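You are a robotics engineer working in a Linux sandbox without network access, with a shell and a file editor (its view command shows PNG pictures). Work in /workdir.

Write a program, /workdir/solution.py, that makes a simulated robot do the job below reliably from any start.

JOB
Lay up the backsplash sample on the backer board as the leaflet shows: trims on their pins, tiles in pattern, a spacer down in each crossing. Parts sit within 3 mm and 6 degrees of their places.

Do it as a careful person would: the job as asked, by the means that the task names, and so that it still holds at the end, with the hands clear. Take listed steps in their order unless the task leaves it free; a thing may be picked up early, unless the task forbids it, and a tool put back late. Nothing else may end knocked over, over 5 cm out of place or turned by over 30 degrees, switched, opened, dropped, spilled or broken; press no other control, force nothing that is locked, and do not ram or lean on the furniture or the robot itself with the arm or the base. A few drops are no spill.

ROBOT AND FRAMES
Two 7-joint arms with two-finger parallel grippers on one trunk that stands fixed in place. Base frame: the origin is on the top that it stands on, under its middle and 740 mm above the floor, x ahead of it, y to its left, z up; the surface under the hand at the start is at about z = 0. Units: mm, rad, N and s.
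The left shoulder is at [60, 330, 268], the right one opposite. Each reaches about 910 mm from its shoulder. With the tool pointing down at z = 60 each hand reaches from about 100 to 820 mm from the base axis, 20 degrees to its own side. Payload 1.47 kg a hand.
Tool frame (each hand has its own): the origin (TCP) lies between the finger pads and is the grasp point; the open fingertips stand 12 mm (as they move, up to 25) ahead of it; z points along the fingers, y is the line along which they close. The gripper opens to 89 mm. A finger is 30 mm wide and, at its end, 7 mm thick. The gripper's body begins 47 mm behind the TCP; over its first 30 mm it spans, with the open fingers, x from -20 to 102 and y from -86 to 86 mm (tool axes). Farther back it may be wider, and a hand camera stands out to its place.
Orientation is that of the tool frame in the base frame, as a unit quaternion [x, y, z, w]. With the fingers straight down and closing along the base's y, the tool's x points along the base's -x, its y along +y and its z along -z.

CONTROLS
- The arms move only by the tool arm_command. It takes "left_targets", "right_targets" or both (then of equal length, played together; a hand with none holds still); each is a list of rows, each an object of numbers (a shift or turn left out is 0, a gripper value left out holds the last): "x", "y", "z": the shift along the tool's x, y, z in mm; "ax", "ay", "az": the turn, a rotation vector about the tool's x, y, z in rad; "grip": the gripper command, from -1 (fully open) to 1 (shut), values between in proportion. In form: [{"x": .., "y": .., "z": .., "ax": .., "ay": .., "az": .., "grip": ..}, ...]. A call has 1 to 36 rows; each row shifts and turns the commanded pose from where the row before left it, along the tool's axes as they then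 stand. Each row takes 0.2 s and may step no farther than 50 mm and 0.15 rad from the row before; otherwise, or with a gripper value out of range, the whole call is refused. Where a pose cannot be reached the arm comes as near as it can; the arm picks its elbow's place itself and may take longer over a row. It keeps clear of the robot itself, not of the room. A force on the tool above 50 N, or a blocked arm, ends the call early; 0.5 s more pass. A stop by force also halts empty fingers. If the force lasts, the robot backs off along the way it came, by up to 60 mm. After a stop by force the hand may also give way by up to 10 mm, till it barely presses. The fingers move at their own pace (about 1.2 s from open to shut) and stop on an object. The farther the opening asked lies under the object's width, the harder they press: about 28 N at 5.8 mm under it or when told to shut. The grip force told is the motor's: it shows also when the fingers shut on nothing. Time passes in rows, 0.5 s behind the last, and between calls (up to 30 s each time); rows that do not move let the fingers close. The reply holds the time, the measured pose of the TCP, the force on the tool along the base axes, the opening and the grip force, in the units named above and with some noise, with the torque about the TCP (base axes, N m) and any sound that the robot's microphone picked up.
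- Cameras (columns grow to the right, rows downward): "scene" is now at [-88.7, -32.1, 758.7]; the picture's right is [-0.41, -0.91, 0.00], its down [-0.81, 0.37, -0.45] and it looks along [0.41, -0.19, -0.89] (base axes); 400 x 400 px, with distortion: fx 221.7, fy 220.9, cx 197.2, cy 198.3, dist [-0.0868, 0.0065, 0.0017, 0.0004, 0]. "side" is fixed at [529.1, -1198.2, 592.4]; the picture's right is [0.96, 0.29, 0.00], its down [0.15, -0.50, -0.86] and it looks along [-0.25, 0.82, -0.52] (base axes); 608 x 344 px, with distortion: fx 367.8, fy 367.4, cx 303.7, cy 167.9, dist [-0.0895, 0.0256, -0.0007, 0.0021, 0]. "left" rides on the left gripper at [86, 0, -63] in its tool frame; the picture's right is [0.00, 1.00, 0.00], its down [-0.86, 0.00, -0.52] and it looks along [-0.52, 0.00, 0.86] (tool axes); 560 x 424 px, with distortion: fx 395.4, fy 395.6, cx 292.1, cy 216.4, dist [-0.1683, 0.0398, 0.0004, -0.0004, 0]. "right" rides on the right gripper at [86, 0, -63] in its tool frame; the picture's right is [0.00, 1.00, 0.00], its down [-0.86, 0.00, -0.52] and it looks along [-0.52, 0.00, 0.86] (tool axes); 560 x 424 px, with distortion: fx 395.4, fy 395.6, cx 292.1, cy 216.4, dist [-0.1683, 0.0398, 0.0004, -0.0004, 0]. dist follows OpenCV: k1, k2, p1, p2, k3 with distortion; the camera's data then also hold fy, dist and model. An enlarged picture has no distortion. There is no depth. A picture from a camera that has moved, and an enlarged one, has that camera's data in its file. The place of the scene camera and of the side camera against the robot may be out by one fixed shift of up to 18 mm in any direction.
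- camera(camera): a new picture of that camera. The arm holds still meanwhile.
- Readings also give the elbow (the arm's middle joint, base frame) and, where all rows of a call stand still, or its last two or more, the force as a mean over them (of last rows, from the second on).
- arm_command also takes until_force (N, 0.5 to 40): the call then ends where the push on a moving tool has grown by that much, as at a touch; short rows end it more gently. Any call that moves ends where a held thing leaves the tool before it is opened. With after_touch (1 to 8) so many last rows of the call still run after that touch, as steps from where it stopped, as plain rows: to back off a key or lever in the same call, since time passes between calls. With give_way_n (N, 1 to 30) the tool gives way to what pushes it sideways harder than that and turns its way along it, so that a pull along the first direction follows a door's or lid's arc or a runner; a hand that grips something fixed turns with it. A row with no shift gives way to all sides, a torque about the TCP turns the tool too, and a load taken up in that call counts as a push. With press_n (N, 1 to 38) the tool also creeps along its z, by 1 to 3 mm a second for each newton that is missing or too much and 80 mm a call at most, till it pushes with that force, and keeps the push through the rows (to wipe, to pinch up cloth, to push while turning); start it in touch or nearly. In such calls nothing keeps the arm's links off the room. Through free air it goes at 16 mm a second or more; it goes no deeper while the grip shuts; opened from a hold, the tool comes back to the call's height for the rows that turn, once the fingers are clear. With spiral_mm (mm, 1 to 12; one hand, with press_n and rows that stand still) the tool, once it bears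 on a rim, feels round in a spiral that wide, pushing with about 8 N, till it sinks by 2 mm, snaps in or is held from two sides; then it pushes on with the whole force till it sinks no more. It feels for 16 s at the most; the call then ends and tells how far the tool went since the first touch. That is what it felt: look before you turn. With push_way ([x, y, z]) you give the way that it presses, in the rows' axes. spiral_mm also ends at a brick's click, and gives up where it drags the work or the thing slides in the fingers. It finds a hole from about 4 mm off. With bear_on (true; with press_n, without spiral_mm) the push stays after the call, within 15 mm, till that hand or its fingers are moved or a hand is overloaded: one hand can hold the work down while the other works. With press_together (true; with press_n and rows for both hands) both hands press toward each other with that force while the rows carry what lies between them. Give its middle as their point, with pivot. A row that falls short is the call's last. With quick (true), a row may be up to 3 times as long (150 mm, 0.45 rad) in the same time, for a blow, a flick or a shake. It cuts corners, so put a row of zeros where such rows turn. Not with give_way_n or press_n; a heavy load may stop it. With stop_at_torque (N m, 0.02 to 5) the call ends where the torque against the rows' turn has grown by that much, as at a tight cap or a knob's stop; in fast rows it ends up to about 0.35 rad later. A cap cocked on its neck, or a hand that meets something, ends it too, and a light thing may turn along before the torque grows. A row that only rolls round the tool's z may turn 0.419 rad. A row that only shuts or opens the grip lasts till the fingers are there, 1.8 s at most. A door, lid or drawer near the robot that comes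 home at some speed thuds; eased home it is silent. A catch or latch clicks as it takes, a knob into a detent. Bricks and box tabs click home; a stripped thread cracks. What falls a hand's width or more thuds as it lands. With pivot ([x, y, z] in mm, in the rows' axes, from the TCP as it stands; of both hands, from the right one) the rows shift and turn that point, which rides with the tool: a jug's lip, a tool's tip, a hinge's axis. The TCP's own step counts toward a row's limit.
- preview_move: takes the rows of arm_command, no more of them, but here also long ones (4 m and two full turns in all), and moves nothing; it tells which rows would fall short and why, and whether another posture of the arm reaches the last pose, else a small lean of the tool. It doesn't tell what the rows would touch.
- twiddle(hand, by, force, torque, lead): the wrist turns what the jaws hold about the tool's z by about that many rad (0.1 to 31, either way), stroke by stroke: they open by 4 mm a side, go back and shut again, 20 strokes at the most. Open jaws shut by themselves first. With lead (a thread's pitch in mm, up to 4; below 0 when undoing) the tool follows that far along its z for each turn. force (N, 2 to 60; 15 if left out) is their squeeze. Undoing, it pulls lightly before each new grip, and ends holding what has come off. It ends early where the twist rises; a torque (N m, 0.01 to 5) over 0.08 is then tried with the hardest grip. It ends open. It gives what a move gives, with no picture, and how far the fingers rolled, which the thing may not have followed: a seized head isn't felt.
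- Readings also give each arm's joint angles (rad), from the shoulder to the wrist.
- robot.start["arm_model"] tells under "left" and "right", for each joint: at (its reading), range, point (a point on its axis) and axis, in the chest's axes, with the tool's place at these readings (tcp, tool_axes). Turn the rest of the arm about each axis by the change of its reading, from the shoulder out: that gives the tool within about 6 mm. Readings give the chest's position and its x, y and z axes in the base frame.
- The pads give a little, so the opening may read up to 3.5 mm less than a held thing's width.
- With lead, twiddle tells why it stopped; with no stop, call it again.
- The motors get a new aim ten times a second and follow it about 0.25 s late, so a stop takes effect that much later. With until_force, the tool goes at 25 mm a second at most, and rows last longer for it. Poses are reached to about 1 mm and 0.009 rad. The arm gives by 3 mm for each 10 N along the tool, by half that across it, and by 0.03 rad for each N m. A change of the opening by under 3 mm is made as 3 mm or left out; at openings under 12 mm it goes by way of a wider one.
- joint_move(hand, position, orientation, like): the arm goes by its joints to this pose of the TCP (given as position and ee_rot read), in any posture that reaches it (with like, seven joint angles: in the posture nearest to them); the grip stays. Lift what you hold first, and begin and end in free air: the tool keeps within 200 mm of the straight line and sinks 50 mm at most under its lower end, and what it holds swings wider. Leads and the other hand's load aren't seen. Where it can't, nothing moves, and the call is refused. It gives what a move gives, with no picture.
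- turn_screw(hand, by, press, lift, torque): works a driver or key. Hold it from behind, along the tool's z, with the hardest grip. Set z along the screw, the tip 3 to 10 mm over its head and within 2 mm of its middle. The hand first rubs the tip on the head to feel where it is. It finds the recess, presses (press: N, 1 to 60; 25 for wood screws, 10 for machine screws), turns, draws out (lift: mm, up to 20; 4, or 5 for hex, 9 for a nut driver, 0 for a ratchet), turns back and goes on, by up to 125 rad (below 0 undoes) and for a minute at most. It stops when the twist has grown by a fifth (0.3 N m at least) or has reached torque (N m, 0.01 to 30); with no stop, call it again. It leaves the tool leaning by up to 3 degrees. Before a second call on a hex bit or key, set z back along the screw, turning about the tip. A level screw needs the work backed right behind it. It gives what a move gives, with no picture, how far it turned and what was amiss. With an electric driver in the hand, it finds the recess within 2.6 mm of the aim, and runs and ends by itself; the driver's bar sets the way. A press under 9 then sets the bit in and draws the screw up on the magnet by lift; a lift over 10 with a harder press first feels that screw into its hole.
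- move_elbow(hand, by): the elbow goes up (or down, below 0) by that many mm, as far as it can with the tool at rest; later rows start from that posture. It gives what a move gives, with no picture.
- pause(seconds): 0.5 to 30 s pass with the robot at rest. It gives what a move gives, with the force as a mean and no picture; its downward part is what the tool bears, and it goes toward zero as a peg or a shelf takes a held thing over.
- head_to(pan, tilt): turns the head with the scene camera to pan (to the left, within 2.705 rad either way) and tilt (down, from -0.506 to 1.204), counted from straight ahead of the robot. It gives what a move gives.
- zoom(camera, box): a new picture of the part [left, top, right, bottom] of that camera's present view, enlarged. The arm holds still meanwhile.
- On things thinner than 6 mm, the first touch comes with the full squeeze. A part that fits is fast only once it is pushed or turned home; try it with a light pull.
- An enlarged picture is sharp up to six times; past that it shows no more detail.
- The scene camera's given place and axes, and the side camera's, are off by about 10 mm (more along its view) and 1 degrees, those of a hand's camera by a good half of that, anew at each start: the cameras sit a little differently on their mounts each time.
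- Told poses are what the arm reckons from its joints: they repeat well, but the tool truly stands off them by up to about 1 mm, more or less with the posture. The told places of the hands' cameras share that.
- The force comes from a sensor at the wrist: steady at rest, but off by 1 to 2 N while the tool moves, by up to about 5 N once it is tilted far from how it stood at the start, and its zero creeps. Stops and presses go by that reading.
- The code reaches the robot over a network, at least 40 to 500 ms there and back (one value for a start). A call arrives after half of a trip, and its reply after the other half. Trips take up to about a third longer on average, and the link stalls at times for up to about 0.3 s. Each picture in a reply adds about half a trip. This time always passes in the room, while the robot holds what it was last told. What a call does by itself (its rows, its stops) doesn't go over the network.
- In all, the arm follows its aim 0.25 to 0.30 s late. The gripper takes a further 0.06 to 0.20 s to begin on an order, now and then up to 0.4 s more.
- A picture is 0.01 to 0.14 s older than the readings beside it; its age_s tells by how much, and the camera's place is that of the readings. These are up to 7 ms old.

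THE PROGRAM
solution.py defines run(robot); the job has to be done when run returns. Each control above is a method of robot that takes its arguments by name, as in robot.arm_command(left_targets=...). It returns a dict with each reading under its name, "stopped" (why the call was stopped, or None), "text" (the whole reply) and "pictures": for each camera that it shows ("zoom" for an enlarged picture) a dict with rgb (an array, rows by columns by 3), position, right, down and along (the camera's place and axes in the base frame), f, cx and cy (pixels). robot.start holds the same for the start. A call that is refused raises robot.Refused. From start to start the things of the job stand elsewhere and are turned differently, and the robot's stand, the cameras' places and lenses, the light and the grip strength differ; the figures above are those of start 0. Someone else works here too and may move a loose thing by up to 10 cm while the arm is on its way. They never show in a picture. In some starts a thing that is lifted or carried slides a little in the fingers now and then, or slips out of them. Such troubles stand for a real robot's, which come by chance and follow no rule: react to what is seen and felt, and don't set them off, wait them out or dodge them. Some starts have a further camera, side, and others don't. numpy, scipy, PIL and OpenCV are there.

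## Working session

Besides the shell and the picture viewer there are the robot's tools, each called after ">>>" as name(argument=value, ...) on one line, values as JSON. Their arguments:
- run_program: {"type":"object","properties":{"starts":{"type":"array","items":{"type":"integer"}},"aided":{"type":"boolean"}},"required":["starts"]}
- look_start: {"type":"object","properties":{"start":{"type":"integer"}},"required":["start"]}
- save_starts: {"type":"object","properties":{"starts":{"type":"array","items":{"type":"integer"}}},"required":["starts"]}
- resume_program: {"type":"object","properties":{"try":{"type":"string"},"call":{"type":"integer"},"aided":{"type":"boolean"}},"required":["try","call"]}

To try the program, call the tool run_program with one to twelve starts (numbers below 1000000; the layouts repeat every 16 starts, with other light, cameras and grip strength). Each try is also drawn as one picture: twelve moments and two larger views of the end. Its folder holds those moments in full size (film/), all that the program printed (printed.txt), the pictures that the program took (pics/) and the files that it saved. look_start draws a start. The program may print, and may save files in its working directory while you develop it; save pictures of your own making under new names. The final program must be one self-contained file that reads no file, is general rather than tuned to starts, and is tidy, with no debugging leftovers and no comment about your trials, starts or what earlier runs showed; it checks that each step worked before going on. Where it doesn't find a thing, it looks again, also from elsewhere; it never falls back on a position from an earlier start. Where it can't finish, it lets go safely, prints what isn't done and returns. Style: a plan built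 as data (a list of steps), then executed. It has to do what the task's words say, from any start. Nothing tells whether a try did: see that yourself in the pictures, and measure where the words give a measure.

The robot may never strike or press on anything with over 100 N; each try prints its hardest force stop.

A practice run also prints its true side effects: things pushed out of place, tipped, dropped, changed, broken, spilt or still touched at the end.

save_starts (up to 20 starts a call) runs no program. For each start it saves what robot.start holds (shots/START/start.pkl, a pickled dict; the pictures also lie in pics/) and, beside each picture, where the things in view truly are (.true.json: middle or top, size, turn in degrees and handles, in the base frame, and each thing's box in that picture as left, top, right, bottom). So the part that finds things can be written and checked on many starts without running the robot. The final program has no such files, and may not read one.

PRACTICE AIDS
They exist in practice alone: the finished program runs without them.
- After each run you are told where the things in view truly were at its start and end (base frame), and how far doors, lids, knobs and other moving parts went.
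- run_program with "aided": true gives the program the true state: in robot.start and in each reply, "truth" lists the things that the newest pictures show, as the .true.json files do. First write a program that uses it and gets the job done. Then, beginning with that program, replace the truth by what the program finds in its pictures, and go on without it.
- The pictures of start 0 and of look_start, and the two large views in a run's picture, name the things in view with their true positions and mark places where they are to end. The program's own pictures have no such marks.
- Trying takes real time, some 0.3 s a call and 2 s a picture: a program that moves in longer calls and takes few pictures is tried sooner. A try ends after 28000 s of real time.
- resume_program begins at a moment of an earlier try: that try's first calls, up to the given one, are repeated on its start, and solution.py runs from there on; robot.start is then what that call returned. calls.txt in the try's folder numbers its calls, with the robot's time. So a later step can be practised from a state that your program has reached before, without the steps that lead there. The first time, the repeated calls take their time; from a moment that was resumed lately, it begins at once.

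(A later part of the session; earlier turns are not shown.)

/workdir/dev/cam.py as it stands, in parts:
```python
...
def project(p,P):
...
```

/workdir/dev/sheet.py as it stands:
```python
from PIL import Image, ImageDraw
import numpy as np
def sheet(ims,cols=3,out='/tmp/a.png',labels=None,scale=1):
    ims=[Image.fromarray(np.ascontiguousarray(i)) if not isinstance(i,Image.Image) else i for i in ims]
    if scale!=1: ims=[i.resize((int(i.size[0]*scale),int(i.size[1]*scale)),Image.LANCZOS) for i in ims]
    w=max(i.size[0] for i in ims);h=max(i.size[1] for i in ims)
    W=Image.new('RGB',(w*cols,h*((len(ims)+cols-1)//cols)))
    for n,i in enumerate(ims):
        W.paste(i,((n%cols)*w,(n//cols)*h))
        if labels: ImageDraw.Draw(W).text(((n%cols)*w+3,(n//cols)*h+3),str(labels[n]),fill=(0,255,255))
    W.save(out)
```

View /tmp/a.png

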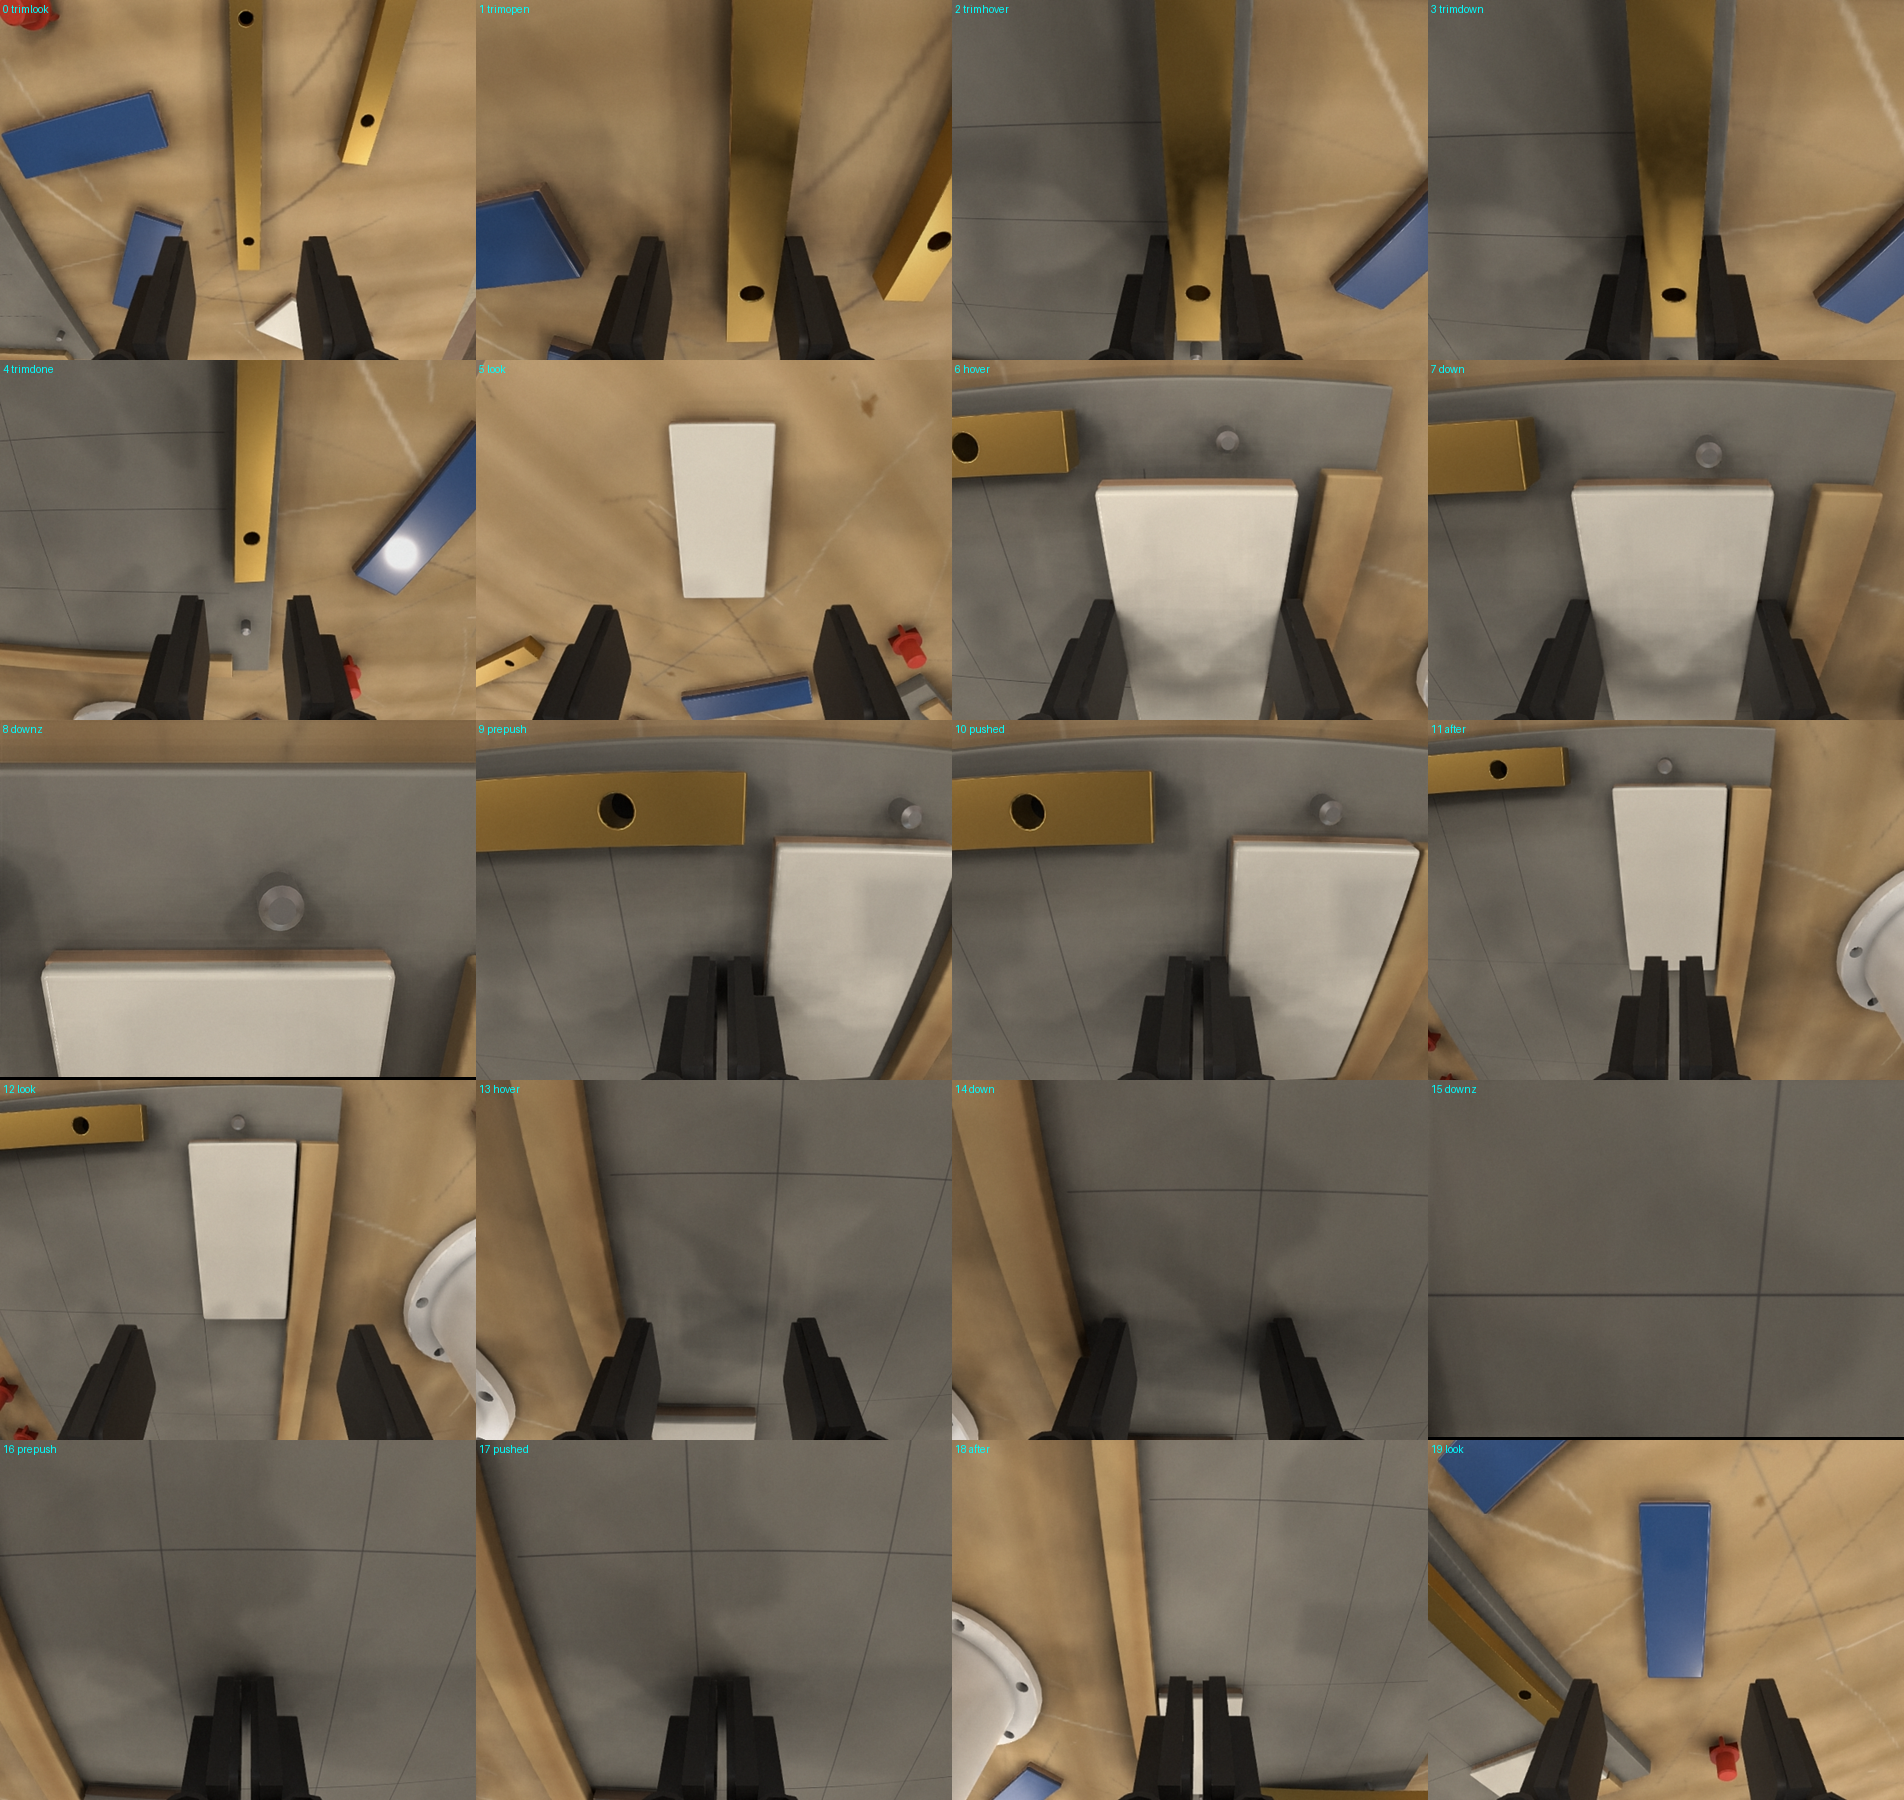

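```bash
cd /workdir; cat runs/007_start1/printed.txt | head -40; python3 - <<'E'
import pickle,sys,json,numpy as np
sys.path.insert(0,'dev')
from sheet import *
log=pickle.load(open('runs/004_start0/log.pkl','rb'))
print({k:v for k,v in log[0]['pic'].items() if k!='rgb'})
st=pickle.load(open('shots/0/start.pkl','rb'))
print(st['arm_model']['right'])
l6=pickle.load(open('runs/006_start0/log.pkl','rb'))
ims=[l['pic']['rgb'] for l in log[15:]]+[l6[i]['pic']['rgb'] for i in (30,31,32)]
sheet(ims,4,'/tmp/a.png',list(range(15,40)),0.7)
for s in range(16):
    d=json.load(open(f'shots/{s}/pics/000_scene.true.json'))['things']
    print(s,d[0]['centre'],d[0]['yaw'],d[0]['foot_top_z'],end=' | ')
print([(t['centre'],t['yaw']) for t in json.load(open(f'shots/5/pics/000_scene.true.json'))['things']])
E
```

```text
jm right [ 300. -330.  120.] err [ 0.1 -0.1  0.3] [-0.16 -0.   -0.  ] None t 5.3 real 3.60 want [-0.   -0.7   0.    2.97  0.    0.88  1.57] got [-0.024, -0.702, 0.031, 2.964, 0.023, 0.88, 1.555]
[  0.   0. -40.] [-0.5  0.1  0. ] [-0.24  0.24  0.16] 6.3 1.24
[-1.  0.  0.] [0.5 0.3 0.2] [-0.16 -0.    0.16] 7.2 0.70
[-1.  0.  0.] [0.5 0.3 0.2] [-0.16 -0.    0.16] 8.2 0.69
[-1.  0.  0.] [ 0.2 -0.2  0. ] [-0.16 -0.    0.16] 9.2 0.83
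[-1.  0.  0.] [ 0.1  0.2 -0.2] [-0.16 -0.    0.16] 10.2 0.70
[-0.4  0.   0. ] [-0.5  0.2 -0.2] [-0.16 -0.    0.16] 11.1 0.67
[-0.4  0.   0. ] [-0.   0.2 -0.1] [-0.16 -0.    0.16] 12.1 0.95
[-0.4  0.   0. ] [ 0.4  0.2 -0.1] [-0.16 -0.    0.16] 13.1 0.73
[10.  0.  0.] [-0.1 -0.4 -0.2] [-0.24  0.08  0.16] 14.0 0.73
[-8.  0.  0.] [ 0.5 -0.1 -0.3] [-0.24 -0.08  0.16] 15.0 0.73
[-1.5  0.   0. ] [-0.1  0.2 -0.2] [-0.16 -0.    0.16] 16.0 0.78
[ 0.  0. 15.] [ 0.2 -0.1  0.1] [-0.24 -0.08  0.16] 17.0 0.73
[  0.   0. -15.] [-0.4  0.4 -0.1] [-0.24  0.08  0.16] 17.9 1.17
[  0.   0. -10.] [0.4 0.3 0. ] [-0.16 -0.    0.16] 18.9 0.72
[ 1.01 -1.06  5.12] [-0.61 -0.24 -0.12] [-0.16 -0.    0.16] 19.9 0.76
[ 0.84 -4.29  2.89] [-0.05  0.04 -0.72] [-0.16 -0.    0.16] 20.9 0.77
[10.43  7.58 -5.63] [ 0.82  0.27 -0.09] [-0.16 -0.    0.16] 21.8 0.78
[-10.12  -4.99   0.33] [ 0.05 -0.25 -0.42] [-0.16 -0.16  0.08] 22.8 0.75
[-18.6   -1.75  -9.97] [-0.15 -0.1  -0.15] [-0.16 -0.16  0.08] 23.8 1.05
[-5.86 -4.35 -2.53] [ 0.1   0.36 -0.42] [-0.16 -0.    0.08] 24.8 0.72
[ 3.29  8.34 -1.03] [-0.19 -0.08  0.31] [-0.16 -0.    0.08] 25.7 0.71
[10.93 -5.32  2.81] [ 0.08 -0.26  0.2 ] [-0.08 -0.08  0.08] 26.7 0.71
[ 0.9   0.09 -0.74] [-0.22 -0.56 -0.46] [-0.16 -0.    0.08] 27.6 0.72
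[-0.92 -0.46  0.22] [-0.1   0.4  -0.38] [-0.16 -0.    0.08] 28.6 0.78
[-1.01 -0.21 -0.16] [-0.29  0.01 -0.32] [-0.16 -0.    0.08] 29.6 1.04
[0.54 0.21 0.36] [ 0.37 -0.6   0.52] [-0.16 -0.    0.08] 30.6 0.66
[-0.65 -0.13  0.78] [-0.08 -0.17 -0.26] [-0.16 -0.    0.08] 31.6 0.77
[ 1.49 -1.26  1.51] [-0.77 -0.32 -0.27] [-0.16 -0.    0.08] 32.8 0.92
pic 0.76 [ 86.1  -1.  -64.3]
pic 0.62 [ 86.   -0.9 -64.3]
pic 0.60 [ 86.   -0.9 -64.3]
[-0.57 -0.32 -0.27]
{'position': array([ 309.5, -285.9,  323.7]), 'right': array([-1.    ,  0.0026,  0.0018]), 'down': array([0.0031, 0.8559, 0.517 ]), 'along': array([-2.000e-04,  5.170e-01, -8.559e-01]), 'f': 395.4, 'cx': 292.1, 'cy': 216.4, 'fy': 395.6, 'dist': array([-0.1683,  0.0398,  0.0004, -0.0004,  0.    ]), 'model': 'radial', 'age_s': 0.04}
{'at': [-1.30917, -0.26704, -0.01344, 2.06193, -0.00367, 1.3467, 1.82055], 'range': [[-3.05433, 3.05433], [-2.02458, 2.05949], [-3.05433, 3.05433], [-0.05236, 3.15905], [-3.05433, 3.05433], [-1.65806, 3.10669], [-3.05433, 3.05433]], 'point': [[60.0, -330.0, 0.0], [60.0, -330.0, 0.0], [40.0, -255.3, 282.7], [52.4, -304.4, 296.5], [138.9, -644.8, 296.0], [138.9, -644.8, 296.0], [157.6, -718.4, 199.0]], 'axis': [[0.0, 0.0, 1.0], [0.966, 0.2587, 0.0], [-0.0683, 0.2549, 0.9646], [0.9692, 0.2462, 0.0035], [0.2408, -0.9448, -0.2222], [0.969, 0.247, 0.0], [0.0, 0.0, -1.0]], 'slides': [False, False, False, False, False, False, False], 'tcp': [157.6, -718.4, 49.2], 'tool_axes': [[-1.0, 0.0002, 0.0], [0.0002, 1.0, 0.0], [0.0, 0.0, -1.0]]}
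0 [301.0, -274.0, 11.0] -91.0 [0.0, 22.0] | 1 [312.0, -190.0, 11.0] -90.0 [0.0, 22.0] | 2 [307.0, -209.0, 11.0] -91.0 [0.0, 22.0] | 3 [312.0, -190.0, 11.0] -90.0 [0.0, 22.0] | 4 [312.0, -290.0, 11.0] -90.0 [0.0, 22.0] | 5 [422.0, -7.0, 11.0] -179.0 [0.0, 22.0] | 6 [316.0, -182.0, 11.0] -90.0 [0.0, 22.0] | 7 [280.0, -385.0, 11.0] -88.0 [0.0, 22.0] | 8 [310.0, -278.0, 11.0] -92.0 [0.0, 22.0] | 9 [312.0, -290.0, 11.0] -90.0 [0.0, 22.0] | 10 [317.0, 118.0, 11.0] -95.0 [0.0, 22.0] | 11 [301.0, -298.0, 11.0] -88.0 [0.0, 22.0] | 12 [312.0, -190.0, 11.0] -90.0 [0.0, 22.0] | 13 [312.0, -290.0, 11.0] -90.0 [0.0, 22.0] | 14 [312.0, -190.0, 11.0] -90.0 [0.0, 22.0] | 15 [311.0, -292.0, 11.0] -89.0 [0.0, 22.0] | [([422.0, -7.0, 11.0], -179.0), ([38.0, -215.0, 6.0], -64.0), ([-4.0, 173.0, 6.0], -34.0), ([413.0, 208.0, 5.0], 32.0), ([732.0, -273.0, 5.0], -169.0), ([900.0, -227.0, 5.0], -79.0), ([680.0, -159.0, 5.0], -177.0), ([683.0, 36.0, 5.0], -86.0), ([817.0, -91.0, 5.0], -135.0), ([115.0, -2.0, 5.0], -174.0), ([94.0, -81.0, 5.0], 164.0), ([166.0, 134.0, 5.0], 180.0), ([743.0, 234.0, 5.0], 151.0), ([687.0, -70.0, 5.0], -165.0), ([789.0, 85.0, 5.0], -10.0), ([589.0, -169.0, 14.0], -179.0)]
```

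View /tmp/a.png

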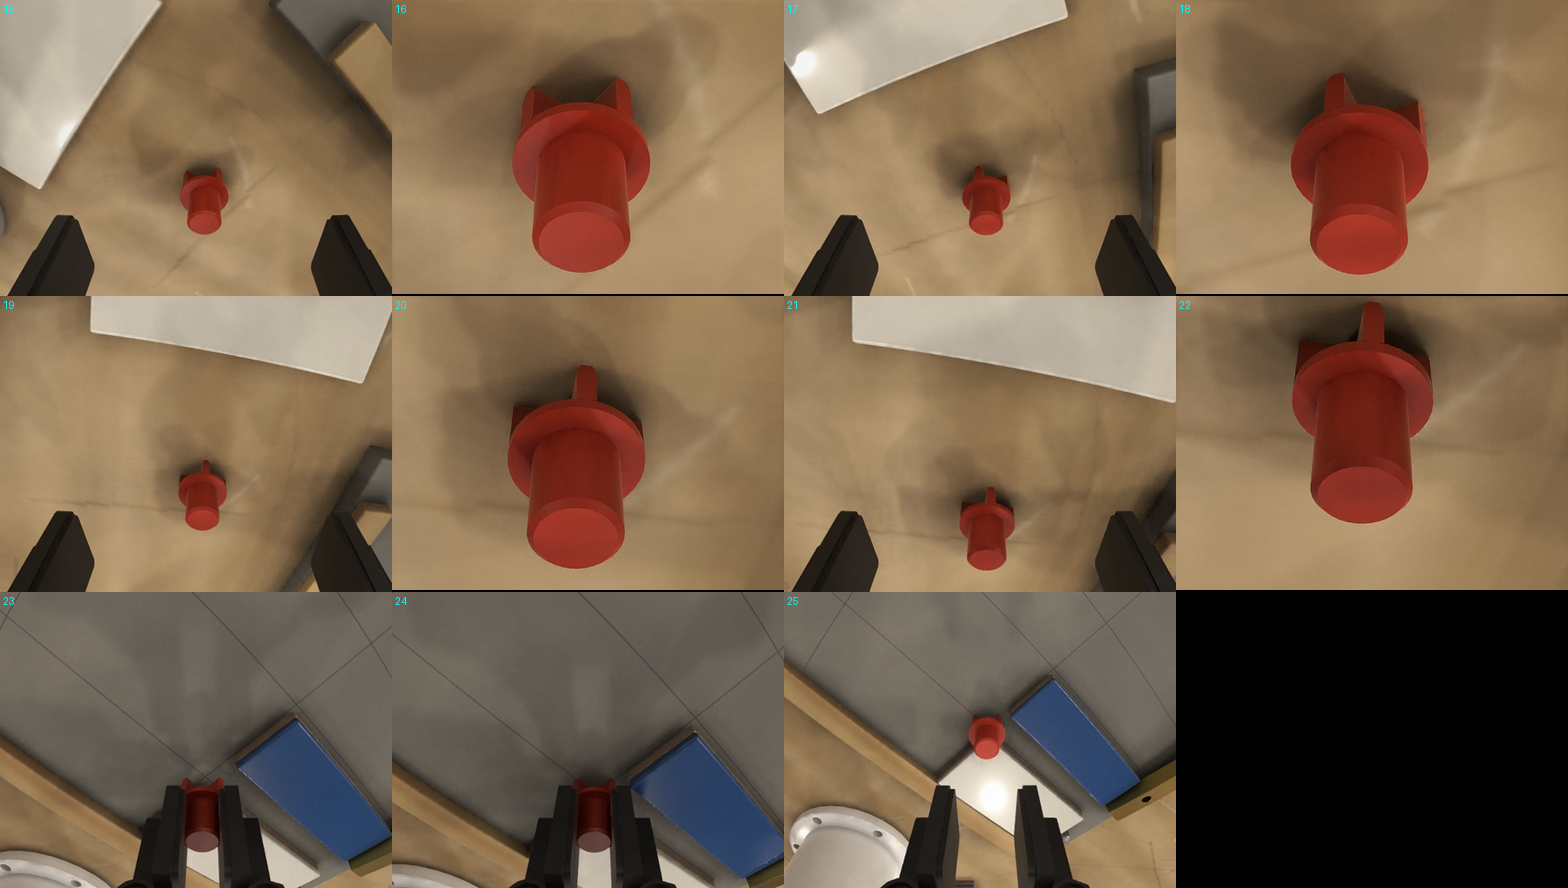

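```bash
cd /workdir; python3 - <<'E'
import pickle,sys,json,numpy as np,cv2
sys.path.insert(0,'dev')
from sheet import *
from cam import *
ims=[];lab=[]
for s in range(16):
    st=pickle.load(open(f'shots/{s}/start.pkl','rb'))
    for h in('left','right'):
        p=st['pictures'][h]; ims.append(p['rgb']); 
        lab.append(f'{s} {h} f{p["f"]:.0f}')
sheet(ims,6,'/tmp/a.png',lab,0.55)
E
```

```text
(no output)
```

View /tmp/a.png

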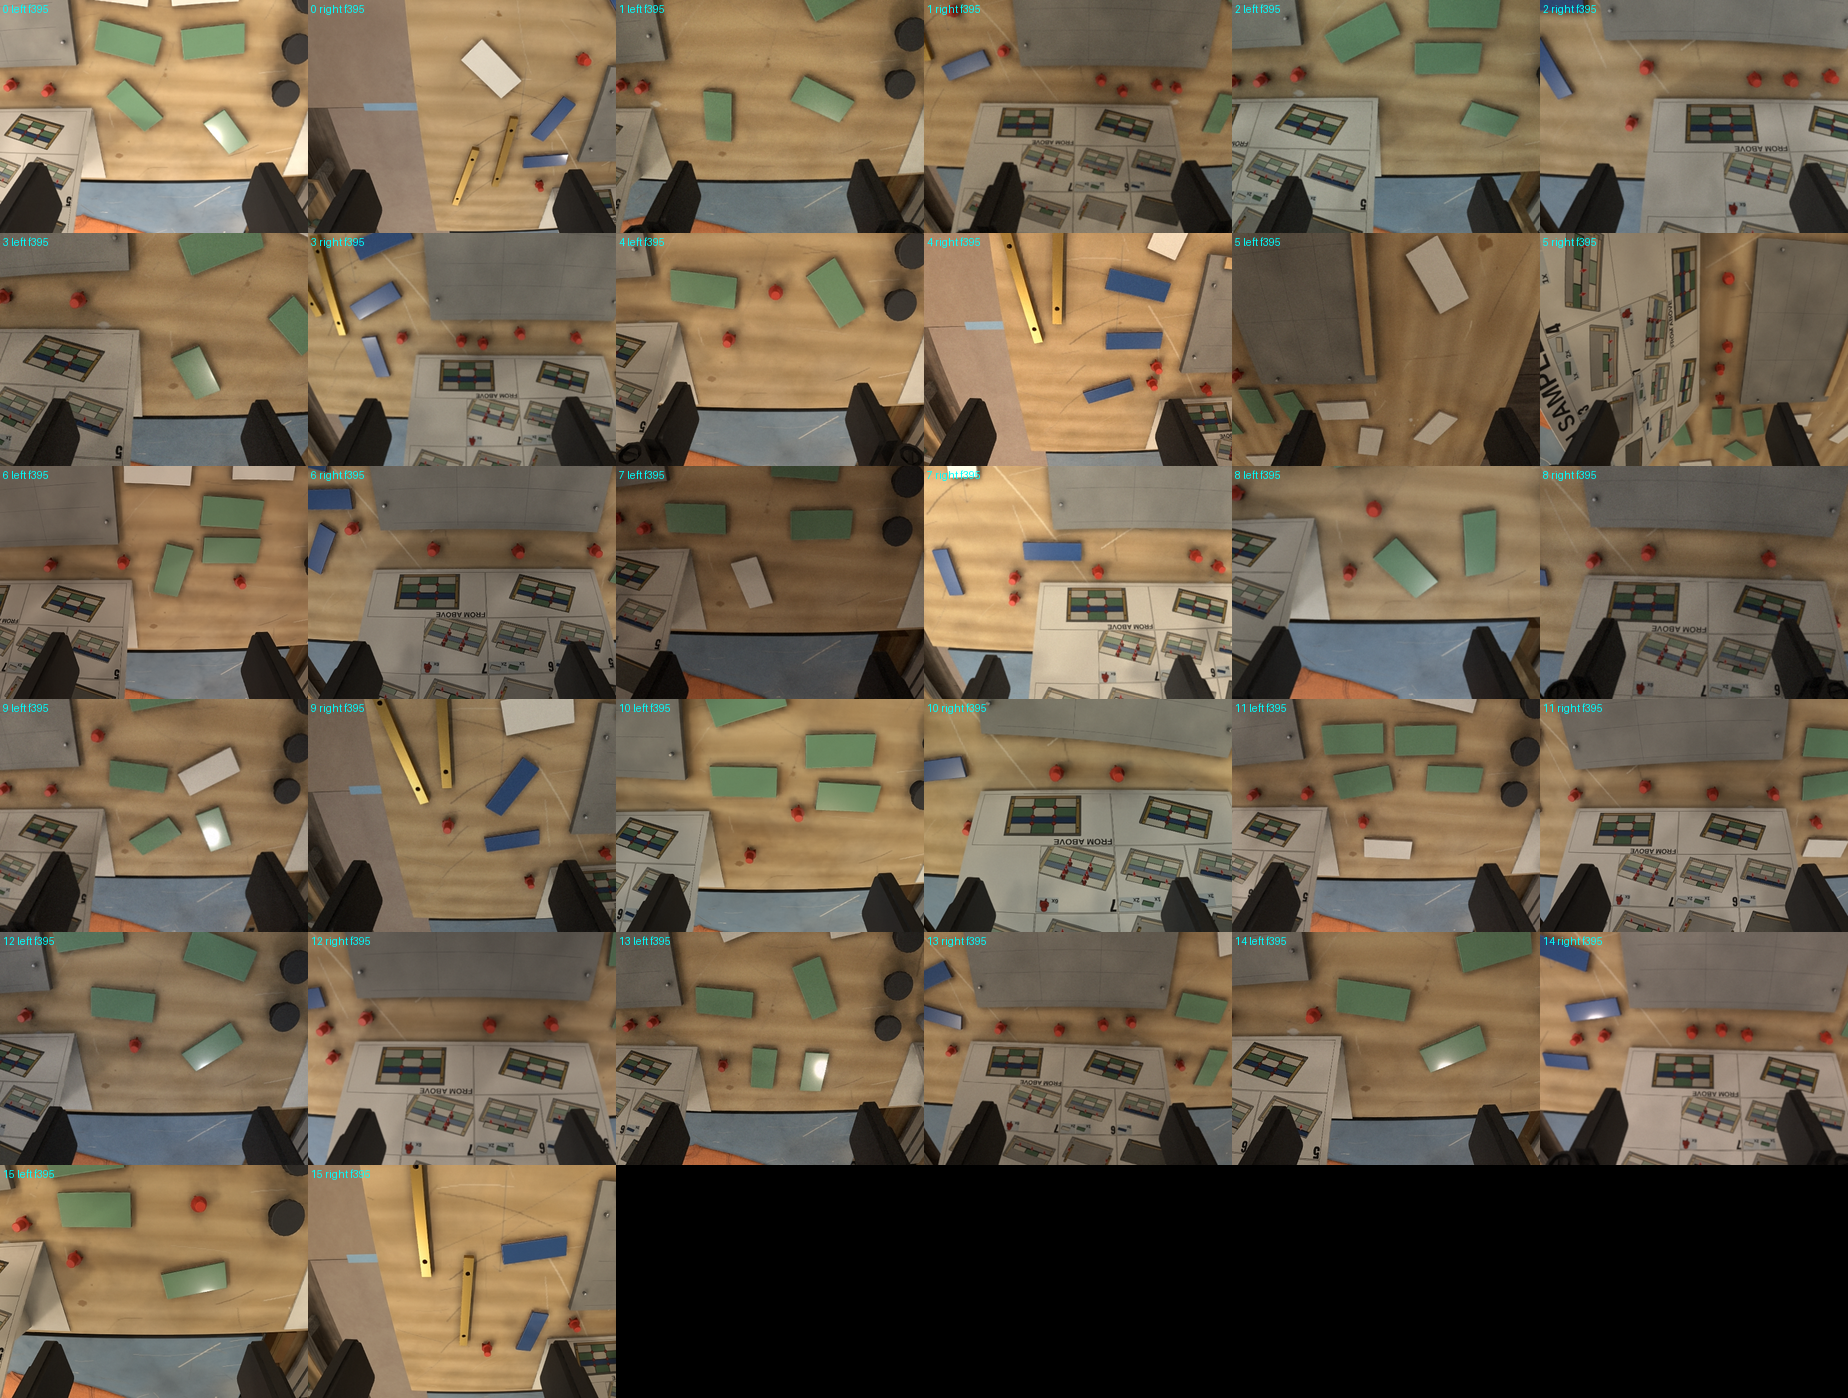

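```bash
cd /workdir; python3 - <<'E'
import pickle,sys,json,numpy as np,cv2
sys.path.insert(0,'dev')
from sheet import *
from cam import *
np.set_printoptions(precision=2,suppress=True,linewidth=200)
def feat(c):
    L=np.log(c+2.);return np.array([L[0]-L[1],L[1]-L[2],L.mean()])
for s in range(16):
    st=pickle.load(open(f'shots/{s}/start.pkl','rb'))
    for h in('left','right'):
        p=st['pictures'][h]
        th=json.load(open(f'shots/{s}/pics/000_{h}.true.json'))['things']
        def col(t,us,vs,z):
            a=np.radians(t['yaw']);U,V=np.meshgrid(us,vs)
            P=np.stack([t['centre'][0]+U*np.cos(a)-V*np.sin(a),t['centre'][1]+U*np.sin(a)+V*np.cos(a),U*0+z],-1).reshape(-1,3)
            uv=project(p,P);ok=(uv[:,0]>2)&(uv[:,0]<557)&(uv[:,1]>2)&(uv[:,1]<290)
            if ok.mean()<0.15:return None
            return np.median(p['rgb'][uv[ok,1].astype(int),uv[ok,0].astype(int)],0)
        b=[t for t in th if t['name']=='backer board']
        g=col(b[0],np.linspace(-170,170,30),np.linspace(-80,100,20),12) if b else None
        if g is None: continue
        G=feat(g)
        wood=col(b[0],np.r_[np.linspace(-260,-200,10),np.linspace(200,260,10)],np.linspace(-50,190,20),0)
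        out=f'{s:2} {h[0]} grey{G} wood{feat(wood)-G if wood is not None else None}'
        for t in th:
            if t['name'] in('wall tile','liner tile'): c=col(t,np.linspace(-40,40,9),np.linspace(-8,8,3),9)
            elif t['name']=='edge trim': c=col(t,np.linspace(-2,2,3),np.linspace(-60,60,9),12)
            else: continue
            if c is not None: out+=f" {t['name'][0]}{feat(c)-G}"
        print(out)
E
```

```text
 0 l grey[0.07 0.12 5.03] wood[ 0.05  0.22 -0.01] w[-0.13  0.05  0.27] w[-0.29  0.18 -0.05] w[-0.3   0.19 -0.1 ] w[-0.31  0.19 -0.12]
 0 r grey[0.06 0.1  4.71] wood[0.14 0.21 0.13] e[ 0.21  0.59 -0.1 ] w[-0.01 -0.    0.64] l[-0.16 -0.34 -0.01] l[-0.28 -0.41 -0.15]
 1 r grey[0.08 0.17 4.49] wood[0.16 0.24 0.18] w[-0.29  0.2  -0.  ] l[-0.15 -0.32  0.14]
 2 r grey[0.01 0.07 4.71] wood[0.15 0.24 0.14] l[-0.18 -0.36 -0.1 ] l[-0.42 -0.53 -0.42]
 3 r grey[0.05 0.1  4.64] wood[0.14 0.21 0.2 ] e[0.18 0.6  0.18] l[-0.13 -0.27  0.2 ] l[-0.14 -0.27  0.21] l[-0.44 -0.51 -0.32]
 4 r grey[0.14 0.17 4.82] wood[0.14 0.24 0.1 ] e[ 0.2   0.64 -0.24] e[0.15 0.56 0.06] w[-0.03 -0.01  0.55] l[-0.41 -0.48 -0.38] l[-0.38 -0.48 -0.31] l[-0.48 -0.53 -0.4 ]
 5 l grey[0.12 0.2  4.32] wood[ 0.14  0.21 -0.06] w[-0.02 -0.03  0.64]
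 5 r grey[0.1  0.18 4.54] woodNone
 6 l grey[0.12 0.12 4.56] wood[0.13 0.25 0.2 ] w[-0.28  0.18  0.09] w[-0.01 -0.    0.57] w[-0.31  0.19  0.01] w[-0.02  0.    0.59] w[-0.27  0.17  0.12]
 6 r grey[0.05 0.09 4.57] wood[0.17 0.21 0.13] l[-0.23 -0.38 -0.05] l[-0.37 -0.48 -0.32]
 7 r grey[0.06 0.13 4.89] wood[0.16 0.21 0.23] l[-0.23 -0.42 -0.19] l[-0.18 -0.34  0.04]
 8 r grey[0.04 0.08 4.47] wood[0.15 0.21 0.23]
 9 l grey[0.06 0.1  4.7 ] wood[0.17 0.22 0.  ] w[-0.05 -0.06  0.75] w[-0.29  0.18 -0.14] w[ 0.01 -0.01  0.46] w[-0.26  0.17 -0.02]
10 l grey[0.05 0.12 4.71] wood[0.08 0.24 0.12] w[-0.21  0.2   0.11] w[-0.3   0.21 -0.01] w[-0.3   0.22  0.01] w[-0.31  0.21  0.01]
10 r grey[0.03 0.13 4.75] wood[0.14 0.23 0.09] l[-0.14 -0.31 -0.09]
11 l grey[0.08 0.1  4.56] wood[-0.03  0.22  0.02] w[-0.29  0.18  0.07] w[-0.31  0.2  -0.04] w[-0.01 -0.    0.66] w[-0.33  0.22  0.  ] w[-0.32  0.21 -0.  ]
11 r grey[0.07 0.09 4.6 ] wood[0.15 0.22 0.06] w[-0.3   0.19 -0.08] w[ 0.   -0.    0.59] w[-0.32  0.2  -0.09]
12 r grey[0.07 0.08 4.47] wood[0.15 0.24 0.24] l[-0.24 -0.38  0.06]
13 l grey[0.08 0.12 4.49] wood[0.15 0.22 0.16] w[-0.3   0.21  0.04] w[-0.27  0.19  0.1 ] w[-0.06  0.03  0.8 ] w[-0.3   0.19 -0.01]
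13 r grey[0.09 0.13 4.55] wood[0.14 0.25 0.11] w[-0.29  0.2  -0.03] l[-0.15 -0.31  0.09] l[-0.36 -0.48 -0.28] w[-0.3   0.22 -0.09]
14 r grey[0.1  0.09 4.66] wood[0.16 0.16 0.11] l[-0.22 -0.4  -0.08] l[-0.15 -0.29  0.17] l[-0.48 -0.52 -0.31]
```

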